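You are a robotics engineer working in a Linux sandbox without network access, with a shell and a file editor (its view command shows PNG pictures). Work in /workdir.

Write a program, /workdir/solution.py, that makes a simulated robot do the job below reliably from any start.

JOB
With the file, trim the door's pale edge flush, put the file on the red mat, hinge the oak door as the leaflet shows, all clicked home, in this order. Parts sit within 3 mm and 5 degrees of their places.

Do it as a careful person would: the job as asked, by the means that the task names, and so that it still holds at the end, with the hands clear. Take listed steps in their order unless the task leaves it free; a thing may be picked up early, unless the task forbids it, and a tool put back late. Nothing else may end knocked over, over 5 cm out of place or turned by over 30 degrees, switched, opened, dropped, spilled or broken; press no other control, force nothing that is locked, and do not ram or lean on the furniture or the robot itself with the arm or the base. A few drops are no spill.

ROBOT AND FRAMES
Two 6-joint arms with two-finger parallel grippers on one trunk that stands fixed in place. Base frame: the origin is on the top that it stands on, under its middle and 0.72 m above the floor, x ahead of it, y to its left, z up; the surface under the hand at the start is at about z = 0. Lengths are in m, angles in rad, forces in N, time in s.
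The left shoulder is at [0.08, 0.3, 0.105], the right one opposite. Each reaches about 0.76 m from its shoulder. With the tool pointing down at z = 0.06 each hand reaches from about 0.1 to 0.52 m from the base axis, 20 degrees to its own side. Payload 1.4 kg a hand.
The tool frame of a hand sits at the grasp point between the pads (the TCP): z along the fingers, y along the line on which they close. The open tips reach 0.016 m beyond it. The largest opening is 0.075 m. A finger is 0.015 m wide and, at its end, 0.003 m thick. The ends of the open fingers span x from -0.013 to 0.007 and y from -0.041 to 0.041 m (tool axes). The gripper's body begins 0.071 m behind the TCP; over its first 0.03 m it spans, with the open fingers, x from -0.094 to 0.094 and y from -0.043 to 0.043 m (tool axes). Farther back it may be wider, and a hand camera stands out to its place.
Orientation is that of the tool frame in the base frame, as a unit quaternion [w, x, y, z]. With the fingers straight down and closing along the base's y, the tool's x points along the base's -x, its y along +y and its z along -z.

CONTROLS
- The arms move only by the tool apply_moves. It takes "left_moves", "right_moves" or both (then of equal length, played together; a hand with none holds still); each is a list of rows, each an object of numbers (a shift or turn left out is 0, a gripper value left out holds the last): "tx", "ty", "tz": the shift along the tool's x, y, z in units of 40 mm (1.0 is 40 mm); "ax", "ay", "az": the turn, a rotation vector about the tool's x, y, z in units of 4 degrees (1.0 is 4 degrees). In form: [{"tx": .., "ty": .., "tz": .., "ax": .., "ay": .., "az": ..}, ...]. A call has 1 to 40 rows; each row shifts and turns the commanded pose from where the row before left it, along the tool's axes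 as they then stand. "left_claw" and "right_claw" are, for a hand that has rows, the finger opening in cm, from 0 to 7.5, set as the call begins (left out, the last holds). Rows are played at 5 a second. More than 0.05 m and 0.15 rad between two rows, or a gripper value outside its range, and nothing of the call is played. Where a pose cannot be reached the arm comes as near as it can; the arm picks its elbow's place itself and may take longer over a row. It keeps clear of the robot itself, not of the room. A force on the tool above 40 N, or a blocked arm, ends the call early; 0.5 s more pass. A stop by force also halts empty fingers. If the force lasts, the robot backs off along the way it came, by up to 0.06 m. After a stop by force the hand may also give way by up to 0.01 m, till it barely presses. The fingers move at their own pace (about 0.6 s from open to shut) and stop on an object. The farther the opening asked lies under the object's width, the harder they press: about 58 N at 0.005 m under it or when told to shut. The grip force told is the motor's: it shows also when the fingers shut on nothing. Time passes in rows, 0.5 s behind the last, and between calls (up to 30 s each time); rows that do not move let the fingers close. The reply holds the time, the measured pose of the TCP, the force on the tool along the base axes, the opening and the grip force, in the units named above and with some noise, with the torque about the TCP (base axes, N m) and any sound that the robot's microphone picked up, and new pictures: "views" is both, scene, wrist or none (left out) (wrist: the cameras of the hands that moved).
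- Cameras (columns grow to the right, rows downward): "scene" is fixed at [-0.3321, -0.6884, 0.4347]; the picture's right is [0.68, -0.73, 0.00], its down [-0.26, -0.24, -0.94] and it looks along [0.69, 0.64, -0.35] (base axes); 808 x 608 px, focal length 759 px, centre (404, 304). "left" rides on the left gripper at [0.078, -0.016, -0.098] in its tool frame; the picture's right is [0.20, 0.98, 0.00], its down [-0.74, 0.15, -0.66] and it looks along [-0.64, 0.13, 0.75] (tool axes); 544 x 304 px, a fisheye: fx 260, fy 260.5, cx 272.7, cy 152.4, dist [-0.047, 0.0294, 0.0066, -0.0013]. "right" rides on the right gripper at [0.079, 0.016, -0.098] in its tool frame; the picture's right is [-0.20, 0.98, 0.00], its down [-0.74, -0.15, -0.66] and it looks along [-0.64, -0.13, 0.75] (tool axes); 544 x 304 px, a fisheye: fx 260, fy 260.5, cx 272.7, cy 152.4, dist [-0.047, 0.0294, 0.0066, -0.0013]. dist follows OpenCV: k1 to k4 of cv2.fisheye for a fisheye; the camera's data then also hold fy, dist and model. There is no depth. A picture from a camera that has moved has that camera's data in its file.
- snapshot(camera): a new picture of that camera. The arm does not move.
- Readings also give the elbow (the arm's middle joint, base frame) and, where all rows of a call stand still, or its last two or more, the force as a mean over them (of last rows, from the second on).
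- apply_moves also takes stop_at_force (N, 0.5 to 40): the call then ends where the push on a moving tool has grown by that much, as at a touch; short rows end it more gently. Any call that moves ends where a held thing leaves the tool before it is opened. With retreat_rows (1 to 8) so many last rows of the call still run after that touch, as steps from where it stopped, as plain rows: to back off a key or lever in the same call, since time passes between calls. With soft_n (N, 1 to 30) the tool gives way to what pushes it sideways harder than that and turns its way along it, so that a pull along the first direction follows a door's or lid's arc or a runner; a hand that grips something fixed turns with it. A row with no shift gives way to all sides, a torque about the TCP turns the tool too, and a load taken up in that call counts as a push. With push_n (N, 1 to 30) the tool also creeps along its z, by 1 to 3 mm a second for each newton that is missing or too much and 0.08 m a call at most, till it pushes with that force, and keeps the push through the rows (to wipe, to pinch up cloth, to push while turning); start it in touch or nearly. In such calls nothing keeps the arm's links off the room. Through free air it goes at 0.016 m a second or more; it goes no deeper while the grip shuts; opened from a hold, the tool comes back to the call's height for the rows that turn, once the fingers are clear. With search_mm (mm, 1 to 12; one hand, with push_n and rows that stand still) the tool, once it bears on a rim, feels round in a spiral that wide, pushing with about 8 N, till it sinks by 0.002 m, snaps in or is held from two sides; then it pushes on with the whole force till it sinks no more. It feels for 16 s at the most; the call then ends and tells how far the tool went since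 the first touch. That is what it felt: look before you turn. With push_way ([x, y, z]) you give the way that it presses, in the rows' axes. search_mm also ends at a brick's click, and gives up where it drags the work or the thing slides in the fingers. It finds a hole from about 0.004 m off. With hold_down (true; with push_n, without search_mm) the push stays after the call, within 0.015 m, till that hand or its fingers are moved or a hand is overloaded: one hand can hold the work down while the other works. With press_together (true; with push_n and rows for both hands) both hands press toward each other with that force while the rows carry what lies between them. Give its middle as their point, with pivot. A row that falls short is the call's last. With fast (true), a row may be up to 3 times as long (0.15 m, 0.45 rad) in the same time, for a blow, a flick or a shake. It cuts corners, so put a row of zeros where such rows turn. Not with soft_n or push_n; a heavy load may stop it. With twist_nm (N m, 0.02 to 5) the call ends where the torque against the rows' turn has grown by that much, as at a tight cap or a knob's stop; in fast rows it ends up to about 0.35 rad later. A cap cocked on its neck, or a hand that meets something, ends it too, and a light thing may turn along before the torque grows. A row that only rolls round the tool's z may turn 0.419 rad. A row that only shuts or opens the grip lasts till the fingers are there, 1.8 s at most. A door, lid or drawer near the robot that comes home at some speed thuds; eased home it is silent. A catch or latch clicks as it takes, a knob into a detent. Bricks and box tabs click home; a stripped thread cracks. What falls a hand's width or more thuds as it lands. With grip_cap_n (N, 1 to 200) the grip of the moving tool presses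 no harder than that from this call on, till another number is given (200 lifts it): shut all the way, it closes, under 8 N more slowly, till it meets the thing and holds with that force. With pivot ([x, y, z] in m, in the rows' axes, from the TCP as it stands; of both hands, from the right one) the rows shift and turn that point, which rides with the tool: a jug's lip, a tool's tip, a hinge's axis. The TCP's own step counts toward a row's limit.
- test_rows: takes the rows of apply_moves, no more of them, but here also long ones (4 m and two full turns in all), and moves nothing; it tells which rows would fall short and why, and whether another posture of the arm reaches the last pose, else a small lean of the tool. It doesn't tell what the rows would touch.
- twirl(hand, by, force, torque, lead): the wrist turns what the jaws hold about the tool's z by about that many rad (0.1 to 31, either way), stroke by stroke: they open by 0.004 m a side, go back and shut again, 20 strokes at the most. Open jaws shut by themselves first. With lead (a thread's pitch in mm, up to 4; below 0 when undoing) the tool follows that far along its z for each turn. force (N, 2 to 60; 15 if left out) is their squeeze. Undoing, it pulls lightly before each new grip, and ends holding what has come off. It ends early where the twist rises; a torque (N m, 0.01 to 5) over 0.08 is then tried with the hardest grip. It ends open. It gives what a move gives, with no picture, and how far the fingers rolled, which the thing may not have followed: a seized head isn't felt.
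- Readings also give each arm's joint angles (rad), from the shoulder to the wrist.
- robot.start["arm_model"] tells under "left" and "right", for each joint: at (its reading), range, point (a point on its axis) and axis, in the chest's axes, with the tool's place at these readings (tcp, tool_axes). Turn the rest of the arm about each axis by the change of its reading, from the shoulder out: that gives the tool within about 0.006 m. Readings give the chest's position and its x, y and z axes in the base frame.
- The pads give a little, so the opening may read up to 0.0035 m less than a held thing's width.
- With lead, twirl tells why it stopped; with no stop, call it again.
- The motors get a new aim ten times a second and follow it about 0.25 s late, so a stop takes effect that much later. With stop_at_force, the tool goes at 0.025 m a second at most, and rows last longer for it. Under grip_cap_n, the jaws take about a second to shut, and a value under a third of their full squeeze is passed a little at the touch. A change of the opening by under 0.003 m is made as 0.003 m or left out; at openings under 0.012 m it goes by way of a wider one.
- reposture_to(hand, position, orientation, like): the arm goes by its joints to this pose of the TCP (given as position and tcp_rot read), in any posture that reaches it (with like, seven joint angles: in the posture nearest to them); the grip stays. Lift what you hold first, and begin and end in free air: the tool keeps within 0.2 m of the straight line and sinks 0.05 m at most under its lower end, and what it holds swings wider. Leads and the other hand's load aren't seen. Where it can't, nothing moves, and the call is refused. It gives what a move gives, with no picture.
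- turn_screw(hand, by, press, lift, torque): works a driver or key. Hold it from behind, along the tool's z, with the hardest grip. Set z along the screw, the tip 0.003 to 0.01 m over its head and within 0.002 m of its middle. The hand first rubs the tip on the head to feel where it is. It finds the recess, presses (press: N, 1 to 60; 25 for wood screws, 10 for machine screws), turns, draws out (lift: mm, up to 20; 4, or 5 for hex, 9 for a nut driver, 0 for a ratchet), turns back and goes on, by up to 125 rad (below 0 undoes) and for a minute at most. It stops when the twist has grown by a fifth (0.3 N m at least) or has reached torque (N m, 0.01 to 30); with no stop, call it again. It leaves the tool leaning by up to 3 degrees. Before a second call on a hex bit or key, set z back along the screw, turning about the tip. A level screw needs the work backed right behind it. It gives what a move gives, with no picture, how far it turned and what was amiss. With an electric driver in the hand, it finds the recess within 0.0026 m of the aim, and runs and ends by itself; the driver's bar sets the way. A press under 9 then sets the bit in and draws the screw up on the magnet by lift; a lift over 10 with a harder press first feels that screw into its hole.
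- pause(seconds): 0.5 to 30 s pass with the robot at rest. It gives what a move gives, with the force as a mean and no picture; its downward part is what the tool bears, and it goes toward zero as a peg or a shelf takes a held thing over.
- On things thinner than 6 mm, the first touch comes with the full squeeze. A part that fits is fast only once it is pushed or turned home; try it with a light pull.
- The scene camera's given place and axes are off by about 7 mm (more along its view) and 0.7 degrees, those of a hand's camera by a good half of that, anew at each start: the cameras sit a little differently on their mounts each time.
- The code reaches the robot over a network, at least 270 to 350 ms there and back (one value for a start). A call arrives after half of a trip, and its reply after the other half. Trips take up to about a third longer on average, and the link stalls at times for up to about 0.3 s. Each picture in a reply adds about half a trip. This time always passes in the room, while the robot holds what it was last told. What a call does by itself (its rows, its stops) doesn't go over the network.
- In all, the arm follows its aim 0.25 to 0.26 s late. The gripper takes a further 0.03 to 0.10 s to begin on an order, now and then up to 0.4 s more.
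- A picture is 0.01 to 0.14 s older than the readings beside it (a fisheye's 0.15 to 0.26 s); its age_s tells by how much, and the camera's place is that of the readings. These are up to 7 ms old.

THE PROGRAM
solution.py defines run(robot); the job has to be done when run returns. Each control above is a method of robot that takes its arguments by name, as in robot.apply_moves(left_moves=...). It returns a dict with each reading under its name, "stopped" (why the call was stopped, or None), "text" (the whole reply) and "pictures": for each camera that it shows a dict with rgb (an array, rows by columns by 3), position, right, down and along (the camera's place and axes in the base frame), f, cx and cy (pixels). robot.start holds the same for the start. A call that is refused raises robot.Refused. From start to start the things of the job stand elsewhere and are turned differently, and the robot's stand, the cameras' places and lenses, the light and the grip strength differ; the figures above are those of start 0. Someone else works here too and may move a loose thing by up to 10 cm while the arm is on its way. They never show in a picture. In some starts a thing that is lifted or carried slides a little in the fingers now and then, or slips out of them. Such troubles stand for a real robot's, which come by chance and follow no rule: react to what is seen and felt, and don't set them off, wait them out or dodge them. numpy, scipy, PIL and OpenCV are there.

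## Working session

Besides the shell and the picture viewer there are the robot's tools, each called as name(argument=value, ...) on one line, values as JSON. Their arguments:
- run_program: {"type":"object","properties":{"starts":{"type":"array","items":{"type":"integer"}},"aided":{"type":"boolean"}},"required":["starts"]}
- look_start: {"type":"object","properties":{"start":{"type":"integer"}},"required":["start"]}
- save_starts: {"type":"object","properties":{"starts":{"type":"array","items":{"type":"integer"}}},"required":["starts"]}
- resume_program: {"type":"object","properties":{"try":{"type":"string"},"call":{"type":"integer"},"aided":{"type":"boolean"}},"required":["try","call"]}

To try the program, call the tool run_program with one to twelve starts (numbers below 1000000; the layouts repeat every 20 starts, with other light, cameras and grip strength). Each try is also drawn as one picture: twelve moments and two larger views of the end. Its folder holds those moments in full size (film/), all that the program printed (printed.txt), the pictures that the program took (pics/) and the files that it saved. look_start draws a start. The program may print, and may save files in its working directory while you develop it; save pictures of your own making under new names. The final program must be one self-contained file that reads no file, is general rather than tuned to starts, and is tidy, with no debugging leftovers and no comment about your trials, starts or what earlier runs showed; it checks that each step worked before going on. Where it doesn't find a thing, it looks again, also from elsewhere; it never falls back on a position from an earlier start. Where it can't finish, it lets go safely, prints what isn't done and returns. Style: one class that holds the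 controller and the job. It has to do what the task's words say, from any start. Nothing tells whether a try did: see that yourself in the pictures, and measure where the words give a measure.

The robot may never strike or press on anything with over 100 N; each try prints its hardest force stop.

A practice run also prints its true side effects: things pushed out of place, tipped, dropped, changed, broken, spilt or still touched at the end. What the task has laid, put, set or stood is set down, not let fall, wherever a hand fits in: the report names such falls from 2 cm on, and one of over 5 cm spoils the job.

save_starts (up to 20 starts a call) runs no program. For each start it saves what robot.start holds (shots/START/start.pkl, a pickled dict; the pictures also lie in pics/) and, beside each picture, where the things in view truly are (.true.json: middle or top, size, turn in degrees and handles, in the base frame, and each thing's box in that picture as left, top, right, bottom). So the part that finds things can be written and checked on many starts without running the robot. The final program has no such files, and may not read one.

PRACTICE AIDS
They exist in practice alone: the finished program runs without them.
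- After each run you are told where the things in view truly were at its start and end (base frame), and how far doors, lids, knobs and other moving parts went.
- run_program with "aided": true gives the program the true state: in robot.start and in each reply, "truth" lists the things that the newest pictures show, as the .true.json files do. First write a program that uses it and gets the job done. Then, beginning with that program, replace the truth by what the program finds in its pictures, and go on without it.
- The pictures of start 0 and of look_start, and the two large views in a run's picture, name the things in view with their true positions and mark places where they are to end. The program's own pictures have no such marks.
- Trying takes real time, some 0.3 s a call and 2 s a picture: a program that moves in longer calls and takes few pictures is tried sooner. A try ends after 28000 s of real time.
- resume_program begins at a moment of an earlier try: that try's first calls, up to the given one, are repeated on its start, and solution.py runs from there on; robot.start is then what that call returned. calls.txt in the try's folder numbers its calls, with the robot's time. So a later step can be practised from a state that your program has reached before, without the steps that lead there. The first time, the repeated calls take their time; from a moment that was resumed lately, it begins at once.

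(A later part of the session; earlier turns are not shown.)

```bash
cd /workdir; sed -n 120,135p runs/037_start241/trace.txt | cut -c1-330; grep -n "^20[3-9]\|^21[0-5]" runs/037_start241/calls.txt | cut -c1-250; cat dev/src/70_handling.py
```

```text
196    back [ 0.47  0.74 -0.93]
197 v65   shake drift [0.0, -0.1, -0.6] seen [0.0, 0.1, -0.8, 0.4, 0.1, -0.1] agree 0.83 err [0.0, 0.1, -0.3] t1 y-150.0
198    push 18 [-0.3, 0.1, -3.9] F [-1.4, 0.4, 14.2]
199 !!  heard: snap
199    push 22 [-0.2, 0.3, -8.1] F [-0.2, 0.6, 16.3]
203 PLAN pin [-185, 249, 12] t0 h-8 c 10.9 left g15/4.1 y-8 p-6 s16 -> [-55, 200, 30] t0 h-60 y-60 p-6 s16 stage
204 v66 hover pin [-185, 249, 12] t0 h-8 share 0.46 err [0.5, -0.2, -0.6] t0 y-127.0 moved [-0.3, 0.1, 0.0, 0.0, 0.0, 0.0]
209  shut miss [-9.8, 5.2, -7.4, 0.8, 2.4, 0.4] w 0.0
214 v68 examine pin [-200, 252, 11] t0 h-154 share -0.05 err [30.4, -59.5, 3.3] t91 y-148.0
226 v79 examine pin [-171, -171, 24] t90 h-78 share -0.01 err [-189.3, -60.4, -27.6] t0 y-141.0
228 v80 examine pin [-253, -170, 6] t90 h94 share -0.01 err [-271.6, -59.6, -46.1] t0 y-141.0
230 v82 examine pin [-166, -179, 24] t90 h-45 share -0.05 err [-182.6, -70.1, -27.5] t0 y-141.0
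230 v82 examine pin False share 0.00 no truth
238 v87 examine pin [-248, -157, 11] t0 h45 share -0.13 err [-266.2, -48.1, -41.9] t0 y-141.0
241    look v88 agree 0.50 twist [-0.4, -0.0, 0.1]
244 v89 examine pin [-315, -58, 10] t43 h89 share -0.13 err [-333.4, 3.8, -43.3] t0 y-151.0
203:203 826.4 s apply_moves
204:204 845.0 s apply_moves
205:205 847.4 s apply_moves
206:206 848.4 s apply_moves
207:207 849.4 s apply_moves
208:208 850.4 s apply_moves
209:209 852.8 s apply_moves
210:210 854.2 s apply_moves
211:211 856.3 s apply_moves
212:212 858.1 s apply_moves
213:213 862.4 s apply_moves
214:214 866.3 s apply_moves
215:215 870.4 s apply_moves
    # ------------------------------------------------------------------ choosing grips

    def grip_costs(self, hand, shape, frames, room, most=3):
        """The cost of each grip (up to a cost of its own of most) on each pose of a part, and the twin which gives it."""
        frames, grips = frames[:, None] @ shape.twins, shape.grips
        closing, along = (frames[..., 2, :3] @ grips.frames[:, :3, axis].T for axis in (1, 2))
        level = np.abs(closing) < np.where((np.arange(len(frames)) == 0)[:, None, None] | (grips.costs > 3), 0.55, 0.1)
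        state, twin, grip = np.nonzero((along < -0.62) & level & (grips.costs <= most))
        costs = np.full(along.shape, np.inf)
        costs[state, twin, grip] = self.pose_costs(hand, frames[state, twin] @ grips.frames[grip],
                                                   grips.widths[grip] + FINGER_ROOM[shape.name], room)
        costs += 3 * np.abs(closing)
        return costs.min(1), costs.argmin(1)

    def resting_poses(self, part):
        """Poses in which a part can be left for a new grip, and what each one costs."""
        shape, frames, costs = part.shape, [], []
        if shape.name == "file":
            x, y, yaws = combinations((-0.03, 0), (0, MAT_Y), np.arange(0.0, 360, 15))
            frames = laid_file(np.c_[x, y, 0 * x], yaws, self.floor)
            free = (gap_under(self.room(part)[0], apply(frames, shape.outline)) > -0.003) & (frames[:, 2, 2] > 0.995)
            return list(frames[free]), [2] * free.sum()
        for x, y in [(CUP_X, CUP_Y), (CUP_X, -CUP_Y)] if shape.name == "hinge" else RESTING_SPOTS:
            if self.is_free(np.array([x, y, height_under(self.floor, np.array([x, y])) + 0.01]), 0.025, part):
                for rest, cost in zip(shape.rests, shape.rest_costs):
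                    yaws = np.arange(0.0, 360 / (len(shape.twins) if abs(rest[2, 2]) > 0.99 else 1), 15)
                    frames += list(dropped(shape, pose((x, y, 0), turn_about(EZ, yaws) @ rest), self.floor))
                    costs += [cost] * len(yaws)
        return frames, costs

    def plan(self, part, seat, resting, most=3, margin=1):
        """The next stage of a part's cheapest way to seat: by which hand and grip, from which twin, to where."""
        shape, room = part.shape, self.room(part, margin)
        frames, extra = self.resting_poses(part) if resting else ([], [])
        frames, extra = np.array([part.pose, seat] + frames), np.array([np.inf, 0] + extra)
        costs, twins = map(np.array, zip(*(self.grip_costs(hand, shape, frames, room, most) for hand in HANDS)))
        costs[:, 1, shape.grips.costs >= ROUGH] = np.inf
        left = np.where(extra == 0, 0, np.inf)
        for _ in range(4):
            onward = costs + (left + extra)[:, None]
            whole = costs + onward.min(1, keepdims=True) + shape.grips.costs
            left = np.where(extra == 0, 0, whole.min((0, 2)))
        side, grip = np.unravel_index(whole[:, 0].argmin(), whole[:, 0].shape)
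        state = onward[side, :, grip].argmin()
        return Record(cost=left[0], hand=HANDS[side], grip=grip, twin=shape.twins[twins[side, 0, grip]],
                      target=frames[state] @ shape.twins[twins[side, state, grip]], final=state == 1)

    def best_plan(self, part, seat):
        """A plan without a new grip on the way if that is easy, and with awkward grips only if nothing else does."""
        for resting, most, margin, easy in ((False, 3, 1, 4), (True, 3, 1, 10), (True, 9, 1, np.inf), (True, 9, -1, np.inf)):
            plan = self.plan(part, seat, resting, most, margin)
            if plan.cost < easy:
                break
        return plan

    # ------------------------------------------------------------------ taking and leaving things

    def reach(self, hand, part, grip):
        """Brings the open hand over a thing, ready for that grip; a pose to which no way leads is shunned."""
        tool = part.pose @ part.shape.grips.frames[grip]
        done = self.travel(hand, self.backed_off(tool, 0.03), part.shape.grips.widths[grip] + FINGER_ROOM[part.shape.name])
        self.shunned += [(hand, tool)] * (not done)
        return done

    def pick(self, hand, part, grip):
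        """Takes the thing that the hand has reached and, unless it stands in its hole, lifts it; tells whether it is held."""
        shape, arm = part.shape, self.arms[hand]
        frame, width = shape.grips.frames[grip], shape.grips.widths[grip]
        freedom = np.array([1, 1, 0, 0, 0, len(shape.twins) < 3])
        found, share = self.fit_again(shape, self.look(hand), part.pose, freedom, 0.006 if shape.name == "file" else 0.0025)
        self.note("hover", part, found, share)
        part.sharp = False
        if share > 0.08:
            part.pose = found if len(shape.twins) < 3 else pose(found[:3, 3], part.pose[:3, :3])
        elif not part.trusted:
            part.trusted = True
            return False
        part.trusted = False
        tool = part.pose @ frame
        if self.move(hand, self.backed_off(tool, 0.012), self.backed_off(tool, 0.001), step=0.012, rest=1):
            self.settle(hand, tool, 0.0007, 3)
            self.send(hand, [], 1, rest=5, claw=0)
            part.width, part.grip = width, inverse(frame)
            slip = twist_between(part.grip, inverse(self.tool(hand)) @ part.pose)
            arm.held, part.in_hand = part, nudged(part.grip, slip * IN_FINGERS)
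            part.taken, arm.side = part.in_hand, None
            self.note("shut", part, hand, tool)
            part.in_hole &= self.holds(hand) and self.opening(hand) < width + 0.002
            if part.in_hole:
                return True
            if self.holds(hand) and self.opening(hand) < width + 0.002:
                self.move(hand, shifted(self.tool(hand), 0.022 * self.way_up(tool)), step=0.01, rest=2)
                if self.tool(hand)[2, 3] > tool[2, 3] + 0.01:
                    return self.holds(hand)
        self.shunned.append((hand, tool))
        self.let_go(hand)
        return False

    def holds(self, hand):
        part = self.arms[hand].held
        return part is not None and bool(self.opening(hand) > part.width - 0.0055)

    def held_pose(self, hand):
        return self.tool(hand) @ self.arms[hand].held.in_hand

    def let_go(self, hand, wider=0.0):
        """Eases the hand, opens it and takes it up and away."""
        arm, opening = self.arms[hand], self.opening(hand)
        if self.holds(hand):
            arm.held.pose = self.held_pose(hand)
        if arm.held is not None:
            opening = arm.held.width + FINGER_ROOM[arm.held.shape.name] + wider
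            arm.held.in_hand, arm.held = None, None
        self.press(hand, TIP, self.tool(hand), np.zeros(3), rest=2)
        self.send(hand, [], 1, rest=5, claw=opening)
        tool = self.tool(hand)
        self.move(hand, self.backed_off(tool, 0.012), self.backed_off(tool, 0.03), step=0.008)

    def check_grip(self, hand):
        """Looks where the hand is, and how a hinge or the file sits in it; the fingers hide smaller parts."""
        part, view = self.arms[hand].held, self.look(hand)
        if part.shape.name == "file":
            close = Record(**dict(vars(view), frame=self.mount(hand)))
            part.creep, found, share = best_turn(part.shape, close, PINCH, EY, part.taken, np.arange(-30, 30.1, 1))
            self.note("in hand", part, found, share)
            part.in_hand = found
        elif part.shape.name == "hinge":
            found, share = self.fit_held(part, view)
            self.note("in hand", part, found, share)
            part.in_hand = found if share > 0.1 else part.in_hand
        return view

    def hover(self, hand, frame):
        """Brings the held thing to frame, checked by a look; returns the last view, or None if it cannot."""
        part, view = self.arms[hand].held, None
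        for go, options in [(self.travel, {})] + 2 * [(self.move, dict(picture=True, rest=2))]:
            if not go(hand, frame @ inverse(part.in_hand), **options) or not self.holds(hand):
                self.shunned += [(hand, frame @ inverse(part.in_hand))] * self.holds(hand)
                return None
            view = self.check_grip(hand)
            miss = twist_between(frame, self.held_pose(hand))
            if length(miss[:3]) < 0.006 and length(miss[3:]) < 0.07:
                break
        return view

    def bear(self, hand, frame, forces, **options):
        """Presses with the held thing's lowest point, which is meant to be as in frame."""
        part = self.arms[hand].held
        lowest = part.in_hand[:3, 3] + part.in_hand[:3, 2] * part.shape.corners[:, 2].min() * (frame[..., 2, 2].min() > 0.9)
        return self.press(hand, lowest, frame @ inverse(part.in_hand), forces, **options) and self.holds(hand)

    def put_down(self, hand, frame):
        """Sets the held thing down on level ground; tells whether it got there."""
        part = self.arms[hand].held
        if not self.holds(hand) or self.hover(hand, shifted(frame, 0.012 * EZ)) is None:
            return False
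        if not self.move(hand, shifted(frame, 0.001 * EZ) @ inverse(part.in_hand), step=0.005):
            return False
        self.bear(hand, frame, np.outer((2.5, 4), -EZ), rest=2)
        self.let_go(hand, 0.004)
        return True

    def sweeps(self, part):
        """Ways to push a thing along the ground: the shifts, and how awkward the thing would be to take after each."""
        shape, room, middle = part.shape, self.room(part), apply(part.pose, part.shape.middle)
        angles, distances = combinations(np.arange(0.0, 360, 15), (0.025, 0.05))
        shifts = turn_about(EZ, angles)[..., 0] * distances[:, None]
        core = middle + (apply(part.pose, shape.corners) - middle) * (0.7, 0.7, 1)
        gaps = gap_under(room[0], core + np.linspace(0.3 * shifts, shifts, 6)[:, :, None])
        shifts = shifts[(gaps.min(0) > -0.002) & (gaps.max(0) < 0.006)]
        spun = pose(middle, turn_about(EZ, np.array([-30.0, 0, 30]))) @ shifted(part.pose, -middle)
        frames = np.vstack([part.pose[None], shifted(spun, shifts[:, None]).reshape(-1, 4, 4)])
        costs = np.min([(self.grip_costs(hand, shape, frames, room)[0] + shape.grips.costs).min(1) for hand in HANDS], 0)
        reach = length(middle + shifts - self.foot(self.nearest_hands(middle)[0]))
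        return shifts, np.minimum(costs[1:], 12).reshape(-1, 3) @ (0.2, 0.6, 0.2) + 30 * np.abs(reach - 0.28)

    def sweep_starts(self, part, shifts, costs):
        """Poses of the fingertips behind a thing, their strokes for these shifts, and what they cost with each hand."""
        corners, middle = apply(part.pose, part.shape.corners), apply(part.pose, part.shape.middle)
        which, gaps, yaws, pitches, rolls = combinations(np.arange(len(shifts)), (0.008, 0.016), np.arange(0.0, 360, 20),
                                                         (-35.0, -20, 0, 20, 40, 55), (-25.0, 0, 25))
        ways, tools = unit(shifts[which]), tool_pose((0, 0, 0), yaws, pitches) @ pose(rotation=turn_about(EX, rolls))
        tips = self.gripper_points(tools, FORK)[:, self.gripper.points[:, 2] == TIP[2]]
        spots = middle - ways * (gaps + ((middle - corners) @ ways.T).max(0))[:, None] - tips.mean(1)
        spots[:, 2] = corners[:, 2].min() + 0.002 - tips[..., 2].min(1)
        starts, strokes = shifted(tools, spots), shifts[which] + ways * (gaps[:, None] - 0.005)
        totals = np.array([sum(self.pose_costs(hand, shifted(starts, share * strokes), FORK, room)
                               for share, room in ((0, self.room()), (0.5, self.room(part)), (1, self.room(part))))
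                           for hand in HANDS])
        return starts, strokes, totals / 4 + costs[which] + 50 * gaps + np.abs(rolls) / 40

    def sweep(self, part):
        """Pushes a thing that no grip suits with the fingertips, towards a place where it is easier to take."""
        shifts, costs = self.sweeps(part)
        order = np.argsort(costs)
        for some in (order[first:first + 16] for first in range(0, len(order), 16)):
            starts, strokes, totals = self.sweep_starts(part, shifts[some], costs[some])
            for side, best in zip(*np.unravel_index(np.argsort(totals, None)[:100:20], totals.shape)):
                hand, start = HANDS[side], starts[best]
                if np.isfinite(totals[side, best]) and self.travel(hand, self.backed_off(start, 0.03), FORK):
                    self.note("sweep", hand, start, strokes[best], totals[side, best])
                    self.shunned.append((hand, start))
                    self.look(hand)
                    if self.move(hand, self.backed_off(start, 0.01), start, step=0.008) and self.settle(hand, start, 0.001, 2) < 0.004:
                        self.move(hand, *shifted(start, np.linspace(0, strokes[best], 8)), step=0.004)
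                    self.move(hand, self.backed_off(self.tool(hand), 0.03), step=0.008)
                    return

    # ------------------------------------------------------------------ putting parts into their holes

    def rub(self, hand, frame, way, reach, lines=(0, 0), slack=0.0):
        """Three strokes of the held part, to reach along way from frame and back, which go across from line to line.

        Slack is how much farther the arm has to aim than the part is to go. Returns the part's offset from frame.
        """
        axes, sides = np.array([way, np.cross(EZ, way), EZ]), np.repeat((1, -1, 1), 4)
        path = np.c_[sides * (reach * np.tile((-0.3, 0.4, 1, 1), 3) + slack), np.linspace(*lines, 12), 0 * sides]
        self.bear(hand, shifted(frame, path @ axes), np.outer(1.5 * sides, way) - 4.5 * EZ)
        return self.held_pose(hand)[:3, 3] - frame[:3, 3]

    def correct_grip(self, hand, error):
        """Takes it that the held part is not where it seems to be, but error short of that."""
        self.arms[hand].held.in_hand = inverse(self.tool(hand)) @ shifted(self.held_pose(hand), -error)

    def seek_hole(self, hand, mouth, way):
        """Feels for the hole with the held part, whose pose at the hole's mouth is given; tells whether it sank in.

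        A pin is first set down beside its hole, which shows how far it stands out of the fingers. If it
        then hardly moves, it has met the hole at once, and the next try starts from what that tells.
        """
        part, across = self.arms[hand].held, np.cross(EZ, way)
        start = shifted(mouth, -0.004 * way * (part.shape.name == "pin"))
        if not self.move(hand, shifted(start, -0.001 * EZ) @ inverse(part.in_hand), step=0.006):
            return False
        if part.shape.name == "pin":
            self.bear(hand, start, np.outer((3, 5.5), -EZ), rest=1, picture=True)
            self.look(hand)
            self.note("touch", hand, start)
            self.correct_grip(hand, (self.held_pose(hand)[:3, 3] - start[:3, 3]) * EZ)
        lines = np.array([-0.6, 0.6, 1.8, -0.6, -1.8, -3, 0, 2, 3.2, 4.4, 0, -3, -4.4]) / 1000
        lead, slack, misses = np.zeros(3), 0.0, []
        for count, (line, next_line) in enumerate(zip(lines, lines[1:])):
            side, reach = (-1) ** count, min(0.002 + 0.001 * count, 0.004)
            miss = self.rub(hand, shifted(mouth, lead), side * way, reach, (side * line, side * next_line), slack) + lead
            self.note("rub", hand, mouth, way, (side * reach, next_line), slack, lead)
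            if self.clicked or not self.holds(hand) or length(miss[:2]) > 0.011:
                return self.clicked
            if miss[2] < -SUNK[part.shape.name]:
                back = self.rub(hand, shifted(mouth, miss), -side * way, 0.002)
                self.note("back", back * 1000)
                self.correct_grip(hand, (miss + back / 2) * (1, 1, 0))
                return self.clicked or length(back[:2]) < 0.0045 and length((miss + back / 2)[:2]) < 0.0065
            misses.append(miss * (1, 1, 0))
            if part.shape.name == "pin" and count == 4 and np.ptp(np.array(misses) @ np.c_[way, across], axis=0).max() < 0.0043:
                self.correct_grip(hand, np.mean(misses, 0))
                return False
            error = (miss - side * reach * way - next_line * across) * (1, 1, 0)
            slack = np.clip(slack - 0.4 * side * error @ way, -0.002, 0.005)
            lead = np.clip(lead - 0.6 * error + 0.25 * (error @ way) * way, -0.006, 0.006)
        return False

    def shake(self, hand, frame, way, force):
        """Shakes the held part about frame, quickly along way and slowly across it, and looks where it then is."""
        k = np.arange(21)
        quick = force * (-1) ** (k // 2) * np.clip(np.minimum((k - 1) / 4, (20 - k) / 5), 0, 1)
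        slow, down = force * np.sin(np.pi * k / 10), np.interp(k, (14, 20), (4.5, 7))
        self.bear(hand, frame, np.c_[quick, slow, down] @ np.array([way, np.cross(EZ, way), -EZ]), rest=1, picture=True)
        drift = self.held_pose(hand)[:3, 3] - frame[:3, 3]
        self.check_grip(hand)
        self.note("shake", hand, frame, drift)

    def push_home(self, hand, name, spot, tool):
        """Pushes down ever harder with that spot of the tool until the part clicks, and eases off again."""
        for force in PUSHES[name]:
            if self.clicked or not self.press(hand, spot, tool, np.outer(force - np.array([6, 3, 0]), -EZ), rest=3):
                break
            self.note("push", hand, tool, force)
        self.press(hand, spot, tool, np.outer((12, 7, 3), -EZ), rest=1)

    def work_home(self, hand, seat, way):
        """Shakes the held part down its hole and pushes it, unless the tool leans too far; tells whether it sits."""
        part = self.arms[hand].held
        for swing in (1.2, 1.7):
            if self.clicked or not self.holds(hand):
                break
            level = 0 if part.shape.name == "hinge" else max(self.held_pose(hand)[2, 3] - seat[2, 3], 0)
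            self.shake(hand, shifted(seat, level * EZ), way, swing)
            frame = self.held_pose(hand)
            if part.shape.name == "hinge":
                if length(frame[:3, 3] - seat[:3, 3]) < 0.004 and frame[2, 2] > np.cos(np.radians(5)):
                    return self.holds(hand)
            elif self.clicked or self.tool(hand)[2, 2] > UPRIGHT:
                break
            else:
                tool = pose(frame[:3, 3], seat[:3, :3]) @ inverse(part.in_hand)
                self.push_home(hand, part.shape.name, part.in_hand[:3, 3], tool)
        return self.clicked

    def tap_home(self, part, seat):
        """Pushes with shut fingertips on a part that stands in its hole; tells whether it clicked."""
        top = seat[:3, 3] + part.shape.corners[:, 2].max() * EZ - 0.005 * EX * (part.shape.name == "cover")
        plan = self.plan(part, seat, False)
        hand, rotation = plan.hand, (plan.target @ part.shape.grips.frames[plan.grip])[:3, :3]
        tip = TIP - 0.0045 * (1 + np.clip(10 * rotation[2, 0], -1, 1)) * EX
        tool = pose(top + 0.004 * EZ, rotation) @ pose(-tip)
        for swing in (0.8, 1.6):
            if self.clicked or not np.isfinite(plan.cost) or not self.travel(hand, shifted(tool, 0.018 * EZ), 0):
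                break
            self.look(hand)
            self.settle(hand, shifted(tool, 0.008 * EZ), 0.001, 2)
            k = np.arange(14)
            rub = swing * np.c_[(-1) ** (k // 2), (-1) ** (k // 3), 0 * k] * (k < 12)[:, None]
            touched = self.move(hand, tool, step=0.004) and self.press(hand, tip, tool, rub - 7 * EZ, rest=1)
            miss = apply(self.tool(hand), tip) - top
            self.note("tap", miss * 1000)
            if touched and length(miss[:2]) < 0.005 and miss[2] > -0.003:
                self.push_home(hand, part.shape.name, tip, tool)
            self.move(hand, shifted(tool, 0.025 * EZ), step=0.01)
        return self.clicked

    def withdraw(self, hand):
        k = np.arange(11)
        frames = shifted(self.held_pose(hand), np.outer(k, 0.0015 * EZ))
        part, forces = self.arms[hand].held, np.c_[0.7 * (-1) ** k, 0.7 * (-1) ** (k // 2), 2 + 0 * k] * (k < 8)[:, None]
        self.press(hand, part.in_hand[:3, 3], frames @ inverse(part.in_hand), forces)

    def insert(self, hand, seat):
        """Puts the held part into its hole and home; tells whether it sits. A part that is stuck is never pulled."""
        part = self.arms[hand].held
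        name, again = part.shape.name, part.in_hole
        self.clicked, part.pushes = self.clicked and again, again * (part.pushes + 1)
        cup = np.array([CUP_X, np.sign(seat[1, 3]) * CUP_Y, seat[2, 3]])
        way = EX if name == "hinge" else unit(seat[:3, 3] - cup)
        for _ in range(3):
            if not again:
                mouth = shifted(seat, -part.shape.corners[:, 2].min() * EZ)
                view = self.hover(hand, shifted(mouth, 0.009 * EZ))
                yaw = self.hinge_yaw(view, cup[1]) if view and name == "pin" else 0.0
                if view is None or yaw is None:
                    return False
                mouth = shifted(mouth, (turn_about(EZ, yaw) - np.eye(3)) @ (seat[:3, 3] - cup))
            if again or self.seek_hole(hand, mouth, way):
                home, upright = self.work_home(hand, seat, way), self.tool(hand)[2, 2] < UPRIGHT
                if home or name != "hinge":
                    self.let_go(hand)
                    part.pose, part.in_hole = seat, name != "hinge"
                    return home or self.clicked or (upright or again) and self.tap_home(part, seat)
            if not self.holds(hand):
                return False
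            self.withdraw(hand)
        return False

    def hinge_yaw(self, view, y):
        """How far the hinge in the cup at y is turned (degrees); None if it has to be seated anew."""
        cup = np.array([CUP_X, y, DOOR_TOP])
        hinge = min(self.known("hinge"), key=lambda hinge: length(hinge.pose[:3, 3] - cup))
        if any(pin.seated and length(pin.pose[:3, 3] - cup) < 0.04 for pin in self.known("pin")):
            return 0.0
        yaw, hinge.pose, share = best_turn(hinge.shape, view, cup, EZ, pose(cup), np.arange(-70, 70.1, 0.5))
        self.note("yaw", y, yaw, share)
        hinge.seated = abs(yaw) < 12 and share > 0.05
        return yaw if hinge.seated else None
```

```bash
cd /workdir; cat dev/src/40_arms.py dev/src/45_moves.py dev/src/47_room.py
```

```text
class DoorJob:
    """The controller of both arms and the job that they do."""

    def __init__(self, robot):
        self.robot = robot
        self.reading = robot.start
        self.random = np.random.default_rng(0)
        self.board = np.eye(4)
        self.arms = {hand: self.make_arm(hand) for hand in HANDS}
        for hand, arm in self.arms.items():
            arm.aim = self.read_joints(hand)
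        self.shapes, self.gripper, self.floor = make_shapes(), make_gripper(), make_floor()
        self.file_place = laid_file(np.array([(0, MAT_Y, 0)]), np.array([30.0]), self.floor)[0]
        self.parts, self.shunned, self.clicked = [], [], False

    # ------------------------------------------------------------------ the arms

    def make_arm(self, hand):
        """An arm's nominal chain with all joints at zero, and the errors that pictures will tell.

        They are: its base's shift (3), joint offsets (6), joint sag (4), the camera's turn (3), its base's lean (2).
        """
        start = self.robot.start
        model, used = start["arm_model"][hand], [0, 1, 3, 4, 5, 6]
        chest = pose(start["chest position"], squared_up(np.array(start["chest axes"]).T))
        spread = np.r_[0.02, 0.02, 0.002, [0.03, 0.02, 0.03, 0.03, 0.03, 0.03], 0.4 * SAG, [0.007] * 3, 0.005, 0.008]
        arm = Record(used=used, limits=np.array(model["range"])[used],
                     points=apply(chest, np.array(model["point"])[used]),
                     axes=unit(np.array(model["axis"])[used]) @ chest[:3, :3].T,
                     tool=chest @ pose(model["tcp"], squared_up(np.array(model["tool_axes"]).T)),
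                     mount=inverse(self.read_pose(hand)) @ make_view(start["pictures"][hand]).frame,
                     errors=np.r_[np.zeros(9), SAG, np.zeros(4), -0.015], doubt=np.diag(spread ** 2),
                     local=np.eye(4), play=0.0, strain=0.0, side=None, tips=[], ways_back=[], sighted=False,
                     parked=False, held=None)
        arm.tool, arm.points, arm.axes = self.chain(arm, -np.array(model["at"])[used])
        return arm

    def read_pose(self, hand):
        w, x, y, z = self.reading[hand + "_tcp_rot"]
        return pose(self.reading[hand + "_position"], Rotation.from_quat([x, y, z, w]).as_matrix())

    def read_joints(self, hand):
        """The joint angles, sharpened by the tool's pose, which is told more finely."""
        arm = self.arms[hand]
        joints = np.array(self.reading[hand + "_joint angles"])[arm.used]
        tool, points, axes = self.chain(arm, joints)
        slopes = np.vstack([np.cross(axes, tool[:3, 3] - points).T / 1e-4, axes.T / 1e-3, np.eye(6) / 1e-3])
        miss = twist_between(tool, self.read_pose(hand)) / np.repeat([1e-4, 1e-3], 3)
        return joints + np.linalg.lstsq(slopes, np.r_[miss, np.zeros(6)], rcond=None)[0]

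    def opening(self, hand):
        return self.reading[hand + "_grip_width"]

    @staticmethod
    def chain(arm, joints):
        """The tool's pose and the joints' points and axes in the base frame."""
        rotations = turn(arm.axes * joints[..., None])
        frames = pose(arm.points - (rotations @ arm.points[..., None])[..., 0], rotations)
        for i in range(1, 6):
            frames[..., i, :, :] = frames[..., i - 1, :, :] @ frames[..., i, :, :]
        points, axes = ((frames[..., :3, :3] @ vectors[..., None])[..., 0] for vectors in (arm.points, arm.axes))
        return frames[..., 5, :, :] @ arm.tool, points + frames[..., :3, 3], axes

    @staticmethod
    def unchain(arm, tool):
        """The joint angles for a tool pose in the base frame: elbow up, the wrist ahead of the base."""
        base, shoulder, elbow, hand = arm.points[:4]
        wrist = np.array([arm.points[5, 0], base[1], arm.points[5, 2]])
        motion, mirror = tool @ inverse(arm.tool), np.diag([1, np.sign(base[1]), 1])
        way = (apply(motion, wrist) - base) @ mirror
        bearing = np.arctan2(way[..., 1], way[..., 0])
        rest = turn_about(EZ, -np.degrees(bearing)) @ mirror @ motion[..., :3, :3] @ mirror
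        pitch = np.arctan2(-rest[..., 0, 1], -rest[..., 2, 1]) % (2 * np.pi)
        out = np.hypot(way[..., 0], way[..., 1]) + base[0] - shoulder[0] - length(wrist - hand) * np.sin(pitch)
        up = way[..., 2] + base[2] - shoulder[2] - length(wrist - hand) * np.cos(pitch)
        upper, fore = length(elbow - shoulder), length(hand - elbow)
        bend = np.arccos(np.clip((out ** 2 + up ** 2 - upper ** 2 - fore ** 2) / (2 * upper * fore), -1, 1))
        lean = np.arctan2(out, up) - np.arctan2(fore * np.sin(bend), upper + fore * np.cos(bend))
        bend = bend - np.arctan2(hand[0] - elbow[0], hand[2] - elbow[2])
        return np.stack([-bearing, lean, bend, pitch - lean - bend, np.arccos(np.clip(rest[..., 1, 1], -1, 1)),
                         np.arctan2(-rest[..., 1, 0], rest[..., 1, 2])], -1)

    def loads(self, arm, joints):
        """Gravity's torque on each joint."""
        tool, points, axes = self.chain(arm, joints)
        ends = np.concatenate([points[..., 2:5, :], points[..., 4:, :]], -2)
        ends[..., 4, :] += 0.04 * tool[..., :3, 2]
        carried = np.triu(np.ones((6, 5)), -1) * LINK_MASSES
        levers = carried @ (points[..., 1:, :] + ends) / 2 - carried.sum(1)[:, None] * points
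        return -9.81 * (axes[..., 0] * levers[..., 1] - axes[..., 1] * levers[..., 0])

    def true_chain(self, hand, joints):
        """Like chain, but with the arm's errors, in the board's frame."""
        arm = self.arms[hand]
        bent = joints + arm.errors[3:9] + np.r_[0, arm.errors[9:13], 0] * self.loads(arm, joints)
        tool, points, axes = self.chain(arm, bent + np.eye(6)[0] * arm.play)
        frame = self.base_frame(hand)
        return frame @ tool, apply(frame, points), axes @ frame[:3, :3].T

    def base_frame(self, hand):
        arm = self.arms[hand]
        lean = pose(arm.points[0], turn(np.r_[arm.errors[16:], 0])) @ pose(-arm.points[0])
        return shifted(inverse(self.board) @ lean, arm.errors[:3])

    def foot(self, hand):
        """Where the arm stands on the table."""
        return apply(self.base_frame(hand), self.arms[hand].points[0]) * (1, 1, 0)

    def tool(self, hand):
        """Where the tool truly is: the arm's model, and what the last picture added to it."""
        arm = self.arms[hand]
        return self.true_chain(hand, self.read_joints(hand) - arm.strain)[0] @ arm.local

    def mount(self, hand):
        arm = self.arms[hand]
        return pose(TIP, turn(arm.errors[13:16])) @ pose(-TIP) @ arm.mount

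    def solve(self, hand, target, rounds=3):
        """The joint readings that bring the tool to target; slack tells whether the arm can take them."""
        arm, back = self.arms[hand], inverse(self.base_frame(hand))
        wanted = self.unchain(arm, back @ target @ inverse(arm.local))
        joints = wanted - arm.errors[3:9]
        for _ in range(rounds):
            change = wanted - self.unchain(arm, back @ self.true_chain(hand, joints)[0])
            joints = joints + np.clip(change, -0.05, 0.05) * (wanted[..., 2:3] > 0.3)
        return joints

    def slack(self, hand, joints):
        """The angle left to the nearest joint limit, or to a stretched elbow."""
        limits = self.arms[hand].limits
        return np.minimum(np.minimum(joints - limits[:, 0], limits[:, 1] - joints).min(-1), joints[..., 2] - 0.4)

    # ------------------------------------------------------------------ moves

    def send(self, hand, aims, step, rest=0, claw=None, picture=False, **options):
        """Leads the arm's aim through these joint angles; tells whether all rows ran."""
        arm = self.arms[hand]
        poses = [self.chain(arm, arm.aim)[0]]
        for arm.aim in aims:
            twist = twist_between(poses[-1], self.chain(arm, arm.aim)[0])
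            count = int(np.ceil(max(length(twist[:3]) / step, length(twist[3:]) / 0.14, 1e-6)))
            poses += list(nudged(poses[-1], np.outer(np.arange(1, count + 1) / count, twist)))
        poses = np.array(poses + poses[-1:] * rest)
        twists = twist_between(np.eye(4), inverse(poses[:-1]) @ poses[1:])
        rows = [dict(zip(("tx", "ty", "tz", "ax", "ay", "az"), row)) for row in (twists / ROW_UNITS).round(5).tolist()]
        if claw is not None:
            options[hand + "_claw"] = float(np.clip(claw * 100, 0, 7.5))
        for first in range(0, len(rows), 40):
            views = "wrist" if picture and first + 40 >= len(rows) else "none"
            before = self.read_joints(hand)
            self.reading = self.robot.apply_moves(**{hand + "_moves": rows[first:first + 40]}, views=views, **options)
            arm.play = np.clip(arm.play + before[0] - self.read_joints(hand)[0], -PLAY, PLAY)
            self.listen(self.reading)
            short = re.search(r"\(row (\d+):.*?short by ([\d.]+) m and ([\d.]+) rad", self.reading["text"])
            if self.reading["stopped"]:
                arm.aim = self.read_joints(hand)
                return False
            if short:
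                row = first + int(short[1]) - 1
                sizes = length(twists[row].reshape(2, 3))
                missed = min(np.max(np.array(short.groups()[1:], float) / (sizes + 1e-4)), 1)
                arm.aim = self.unchain(arm, poses[row] @ nudged(np.eye(4), twists[row] * (1 - missed)))
                return False
        return True

    def listen(self, reply):
        self.clicked |= bool(re.search(r"heard:.*(snap|click)", reply["text"]))

    def torques(self, hand, joints, spot=PINCH, forces=0):
        """What the joints need to carry the held thing and to make these forces at the tool's spot."""
        held = self.arms[hand].held
        tools, points, axes = self.true_chain(hand, joints)
        forces = forces + EZ * (WEIGHTS[held.shape.name] if held else 0)
        return (np.cross(axes, apply(tools, spot)[..., None, :] - points) @ forces[..., None])[..., 0]

    def astray(self, hand):
        """After a free move: how much farther the aim lies from the joints than friction and load explain."""
        arm, joints = self.arms[hand], self.read_joints(hand)
        return arm.aim - joints - arm.side * TRAIL - self.torques(hand, joints) / STIFFNESS

    def follow(self, hand, path, step, **options):
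        """Takes the arm through free air along these joint readings, leading each joint by its friction."""
        arm, here, aims = self.arms[hand], self.read_joints(hand), []
        side, rest = (0, 0) if arm.side is None else (arm.side, self.astray(hand))
        play = arm.play
        for there in path:
            share = np.clip((there - here) / np.radians(0.1), -1, 1)
            side, play = side * (1 - abs(share)) + share, play * (1 - abs(share[0])) - share[0] * PLAY
            rest = rest * np.clip(1.3 - np.abs(there - here).max() / 0.05, 0, 1)
            aims.append(there + side * TRAIL + rest + np.eye(6)[0] * (arm.play - play))
            here = there
        done = self.send(hand, aims + self.torques(hand, np.array(path)) / STIFFNESS, step, **options)
        arm.strain, arm.side = 0.0, side if done else None
        return done

    def move(self, hand, *targets, step=0.03, **options):
        """Straight moves from target to target."""
        path = self.solve(hand, np.array(targets))
        return self.slack(hand, path).min() > 0 and self.follow(hand, path, step, **options)

    def swing(self, hand, *stations, **options):
        """A move by the joints, through the joint readings of stations."""
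        path, here = [], self.read_joints(hand)
        for there in stations:
            count = int(np.ceil(max(np.abs(there - here).max() / 0.09, 1)))
            path += list(np.linspace(here, there, count + 1)[1:])
            here = there
        return self.follow(hand, path, 0.045, **options)

    def press(self, hand, spot, targets, forces, **options):
        """A row for each tool pose and force: the joints' give makes that force at the tool's spot."""
        joints = self.solve(hand, targets)
        if self.slack(hand, joints).min() < 0:
            return False
        torques = self.torques(hand, joints, spot, forces).reshape(-1, 6)
        strains = torques * np.r_[0, GIVE, 0]
        self.arms[hand].strain, self.arms[hand].side = strains[-1], None
        return self.send(hand, joints + torques / STIFFNESS + strains, 0.03, **options)

    def settle(self, hand, target, within=0.0005, tries=5):
        """Works the tool to target against the joints' friction; tells by how much it misses."""
        for attempt in range(tries + 1):
            miss = twist_between(self.tool(hand), target)
            off = max(length(miss[:3]), 0.04 * length(miss[3:]))
            if off < within or attempt == tries or not self.move(hand, target):
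                return off

    # ------------------------------------------------------------------ keeping clear of things

    def ground(self, without=None):
        """The heights of the floor and of the known things that lie on it."""
        things = np.zeros_like(self.floor)
        solids = [apply(part.pose, solid.corners) for part in self.parts for solid in part.shape.solids
                  if part is not without and part.in_hand is None]
        for corners in sorted(solids, key=lambda corners: corners[:, 2].max()):
            draw_level(things, corners[:, :2], corners[:, 2].max())
        return np.maximum(self.floor, things)

    def room(self, without=None, margin=1):
        """Height maps of all that stands on the table: a tight and a loose one for poses, and one for routes.

        The tight one keeps that margin (mm) round the things on the ground; below 0 the fingers may brush them.
        """
        ground, (tall, feet) = self.ground(without), np.zeros((2,) + MAP_SIZE, np.float32)
        leaflets = np.arange(MAP_SIZE[0]) / 1000 + MAP_CORNER[0] - BOARD_HALF[0] + 0.002
        tall += np.clip(2.7 * leaflets, 0, 0.3)[:, None]
        tall[:, round(1000 * (WALL_Y - MAP_CORNER[1])):] = 0.6
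        for hand in HANDS:
            draw_level(tall, rectangle(-0.035, 0.035, 0.095), 0.004, self.foot(hand)[:2])
            draw_level(tall, circle(0.051), 0.3, self.foot(hand)[:2])
            draw_level(feet, rectangle(-0.045, 0.045, 0.113), 0.075, self.foot(hand)[:2])
        draw_level(tall, circle(0.055), 0.5, inverse(self.board)[:2, 3])
        maps = [np.maximum(widened(ground, cells), widened(tall, more)) for cells, more in ((margin, 7), (4, 10), (12, 0))]
        return maps[:2] + [np.maximum(maps[2], feet)]

    def way_up(self, tools):
        """The way in which each tool pose is left: up, and slanting outward next to an arm's foot."""
        offsets = (tools[..., None, :3, 3] - [self.foot(hand) for hand in HANDS]) * (1, 1, 0)
        offsets[..., 1] -= np.clip(offsets[..., 1], -0.075, 0.075)
        return EZ + (unit(offsets) * np.clip((0.085 - length(offsets)) / 0.03, 0, 1)[..., None]).sum(-2)

    def backed_off(self, tools, distance):
        """The tool poses taken that far away, as nearly on their way up as the planes of the fingers allow."""
        way, closing = self.way_up(tools), tools[..., :3, 1]
        return shifted(tools, distance * unit(way - (way * closing).sum(-1, keepdims=True) * closing))

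    def gripper_points(self, tools, openings):
        openings = np.asarray(openings)[..., None, None]
        return apply(tools, self.gripper.points + openings / 2 * self.gripper.sides[:, None] * EY)

    def elbow_room(self, hand, joints, openings):
        """How far the hand stays from the limit that the robot keeps round itself, and from the other arm."""
        arm = self.arms[hand]
        mirror = np.array([1, np.sign(arm.points[0, 1]), 1])
        balls = np.vstack([HAND_BALLS, FINGER_BALLS, FINGER_BALLS * (1, -1, 1, 1)])
        sides = np.repeat((0, 0.5, -0.5), (len(HAND_BALLS), len(FINGER_BALLS), len(FINGER_BALLS)))[:, None] * EY
        middles = apply(self.chain(arm, joints)[0], (balls[:, :3] + np.asarray(openings)[..., None, None] * sides) * mirror)
        other = middles - arm.points[0] * (1, -1, 0)
        gaps = length(other - np.minimum(other[..., 2:], 0.35) * EZ) - np.interp(other[..., 2], (0.02, 0.1), (0.04, 0.075))
        middles[..., 1] = np.abs(middles[..., 1])
        for ball in BODY_BALLS:
            gaps = np.minimum(gaps, length(middles - ball[:3]) - ball[3])
        return (gaps - balls[:, 3]).min(-1)

    def pose_costs(self, hand, tools, openings, room, margin=0.0):
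        """How awkward each tool pose is; infinite where it is out of reach or has less than margin under it."""
        costs, openings = np.full(len(tools), np.inf), np.broadcast_to(openings, len(tools))
        for first in range(0, len(tools), 4000):
            joints = self.solve(hand, tools[first:first + 4000], 0)
            some = np.flatnonzero(self.slack(hand, joints) > 0.05)
            some, joints = first + some, joints[some]
            above = self.backed_off(tools[some], 0.03)
            raised = self.solve(hand, above, 0)
            slack = np.minimum(self.slack(hand, joints), self.slack(hand, raised) + 0.03).clip(0.01)
            points = self.gripper_points(tools[some], openings[some]) - np.outer(self.gripper.margins, EZ)
            tight, loose = (gap_under(heights, points) - margin for heights in room[:2])
            free = self.elbow_room(hand, joints, openings[some])
            near = (free > 0) & (free < 0.03) & (tight > 0)
            for stage in (joints + raised) / 2, raised:
                free[near] = np.minimum(free[near], self.elbow_room(hand, stage[near], openings[some][near]))
            tight = np.minimum(tight, gap_under(room[0], points + (above - tools[some])[:, None, :3, 3]) + 0.01)
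            lean = np.degrees(np.arccos(-tools[some, 2, 2].clip(-1, 1)))
            cost = 0.06 / slack + (lean / 45) ** 2 + 0.15 * joints[:, 5] ** 2 + 2 * np.clip(1 - free / 0.025, 0, 1)
            cost += np.clip(-loose / 0.002, 0, 1) + np.clip(1 - tight / 0.0015, 0, 1)
            costs[some] = np.where((tight > 0) & (free > 0) & (slack > 0.05), cost, np.inf)
        for other, tool in self.shunned:
            apart = length(tools[:, :3, 3] - tool[:3, 3]) / 0.03 + (3 - (tools * tool)[:, :3, :3].sum((1, 2))) / 0.15
            costs += 6 * np.clip(1 - apart, 0, 1) * (other == hand)
        return costs

    def route(self, hand, stations, claw, heights, margin):
        """Joint readings through these stations, raised so that margin stays under the gripper and what it holds."""
        arm = self.arms[hand]
        path = np.vstack([np.linspace(first, second, int(np.abs(second - first).max() / 0.07) + 2)
                          for first, second in zip(stations, stations[1:])])
        tools = self.true_chain(hand, path)[0]
        points = self.gripper_points(tools, claw)
        if arm.held is not None:
            points = np.concatenate([points, apply(tools @ arm.held.in_hand, arm.held.shape.outline)], 1)
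        lifts = np.clip(margin - gap_under(heights, points), 0, None)
        path = self.solve(hand, shifted(tools, cv2.dilate(lifts[:, None], np.ones((3, 1))) * EZ))
        path[:, 3] -= np.clip(path[:, 3] - arm.limits[3, 1] + 0.03, 0, 0.12)
        ways = np.vstack([np.linspace(stations[0], path[0], 4), path, np.linspace(path[-1], stations[-1], 4)])
        slack, free = self.slack(hand, ways), self.elbow_room(hand, ways, claw)
        fits = slack.min() > min(slack[0] - 0.005, 0.01) and free.min() > min(free[[0, -1]].min() - 0.002, 0.004)
        return np.vstack([path, stations[-1]]) if fits and lifts.max() < 0.14 else None

    def travel(self, hand, target, claw=None):
        """Takes the tool to target over all that is in its way, after the other hand has made room; a picture comes with it."""
        arm, other = self.arms[hand], HANDS[hand == "left"]
        if not self.arms[other].parked and not self.park(other):
            return False
        path = self.find_route(hand, target, claw)
        if path is None and arm.held is None and not arm.parked and self.park(hand):
            path = self.find_route(hand, target, claw)
        if path is None:
            return False
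        if claw is not None and claw < self.opening(hand) - 0.005 and self.elbow_room(hand, path, 0.075).min() < 0.02:
            self.send(hand, [], 1, rest=4, claw=claw)
        return self.take_route(hand, path, claw=claw, picture=True)

    def find_route(self, hand, target, claw=None):
        """Joint readings that lead to target, as directly and with as much room as there is; None if none do."""
        arm, heights = self.arms[hand], self.room()[2]
        arm.local, claw = np.eye(4), self.opening(hand) if claw is None else claw
        here, there = self.read_joints(hand), self.solve(hand, target)
        middle = self.solve(hand, tool_pose(self.foot(hand) + (0.26, 0, 0.14), 0, 15))
        middle[0] = (here[0] + there[0]) / 2
        out, back = (np.r_[np.clip(0.5 * joints[0], -0.5, 0.5), joints[1:]] for joints in (here, there))
        ends = np.array([self.tool(hand), target])
        wide, astern = (self.solve(hand, tools) for tools in (shifted(ends, (0.07, 0, 0.035)), ends @ pose(-0.06 * EZ)))
        for stations in ((), wide, [middle], (wide[0], middle), (middle, wide[1]), (out, middle, back), astern,
                         (astern[0], middle), (middle, astern[1])):
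            for margin in (0.05, 0.025, 0.008) if arm.held is None else (0.022, 0.008):
                path = self.route(hand, (here, *stations, there), claw, heights, margin)
                if path is not None:
                    return path
        return None

    def take_route(self, hand, path, **options):
        """Follows a route, and keeps the part of it that was gone as a way back."""
        arm, here = self.arms[hand], self.read_joints(hand)
        done = self.follow(hand, path, 0.045, rest=2, **options)
        arm.aim = arm.aim - (0.35 * self.astray(hand) if done else 0)
        arm.parked = False
        arm.ways_back = [np.vstack([path[:length(path - self.read_joints(hand)).argmin()][::-1], here])] + arm.ways_back[:2]
        return done

    def park(self, hand):
        """Takes the hand out of the way; where no route leads there, it first goes back the way it came."""
        arm, side = self.arms[hand], 1 if hand == "left" else -1
        for way_back in arm.ways_back + [None]:
            path = self.find_route(hand, tool_pose(self.foot(hand) + (0.22, side * 0.12, 0.18), side * 20, 18))
            arm.parked = path is not None and self.take_route(hand, path)
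            if arm.parked or way_back is None:
                return arm.parked
            self.follow(hand, way_back, 0.045, rest=2)

    def gaze(self, hand, spot, swerve, distance, ahead=False):
        """A view of spot from about that distance; None if there is none.

        It looks about swerve degrees off the arm's own line or, with ahead, off the board's x axis.
        """
        way, eye = EX if ahead else spot - self.foot(hand), self.mount(hand)[:3, 3]
        turns, leans, choice = combinations(np.arange(-90, 91, 10.0), np.arange(-48, 41, 8.0), np.arange(6))
        scales, lows = np.array([(1, 1.12, 1.3, 1, 0.85, 0.7), (0, 0, 0, 1, 1, 1)])[:, choice.astype(int)]
        tools = tool_pose((0, 0, 0), np.degrees(np.arctan2(way[1], way[0])) + swerve + turns, 5 + leans + 12 * lows)
        aims = eye + unit(TIP + np.outer(0.012 + 0.023 * lows, EX) - eye) * distance * scales[:, None]
        tools = shifted(tools, spot - apply(tools, aims[:, None])[:, 0])
        costs = self.pose_costs(hand, tools, 0.075, self.room(), 0.015) + np.abs(turns) / 20 + np.abs(leans) / 16
        costs += 8 * np.clip(scales - 1, 0, None) + 2 * np.clip(1 - scales, 0, None) + 0.6 * lows
        eyes = apply(tools, eye)
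        costs[~unblocked(eyes, spot + 0.002 * EZ) | ahead & (unit(spot - eyes)[:, 0] < 0.38)] = np.inf
        if np.isfinite(costs.min()) and self.travel(hand, tools[costs.argmin()], 0.075):
            return self.look(hand)
        return None

    def nearest_hands(self, spot):
        """The hands in the order in which they suit a look at spot; one that is at work comes first if it can."""
        return sorted(HANDS, key=lambda hand: length(spot - self.foot(hand)) + 0.12 * self.arms[hand].parked)

    def views_of(self, spot, swerves, distance, ahead=False):
        """Views of spot from several sides, by the first hand that gets any."""
        for hand in self.nearest_hands(spot):
            views = list(filter(None, (self.gaze(hand, spot, swerve, distance, ahead) for swerve in swerves)))
            if views:
                return views
        return []
```

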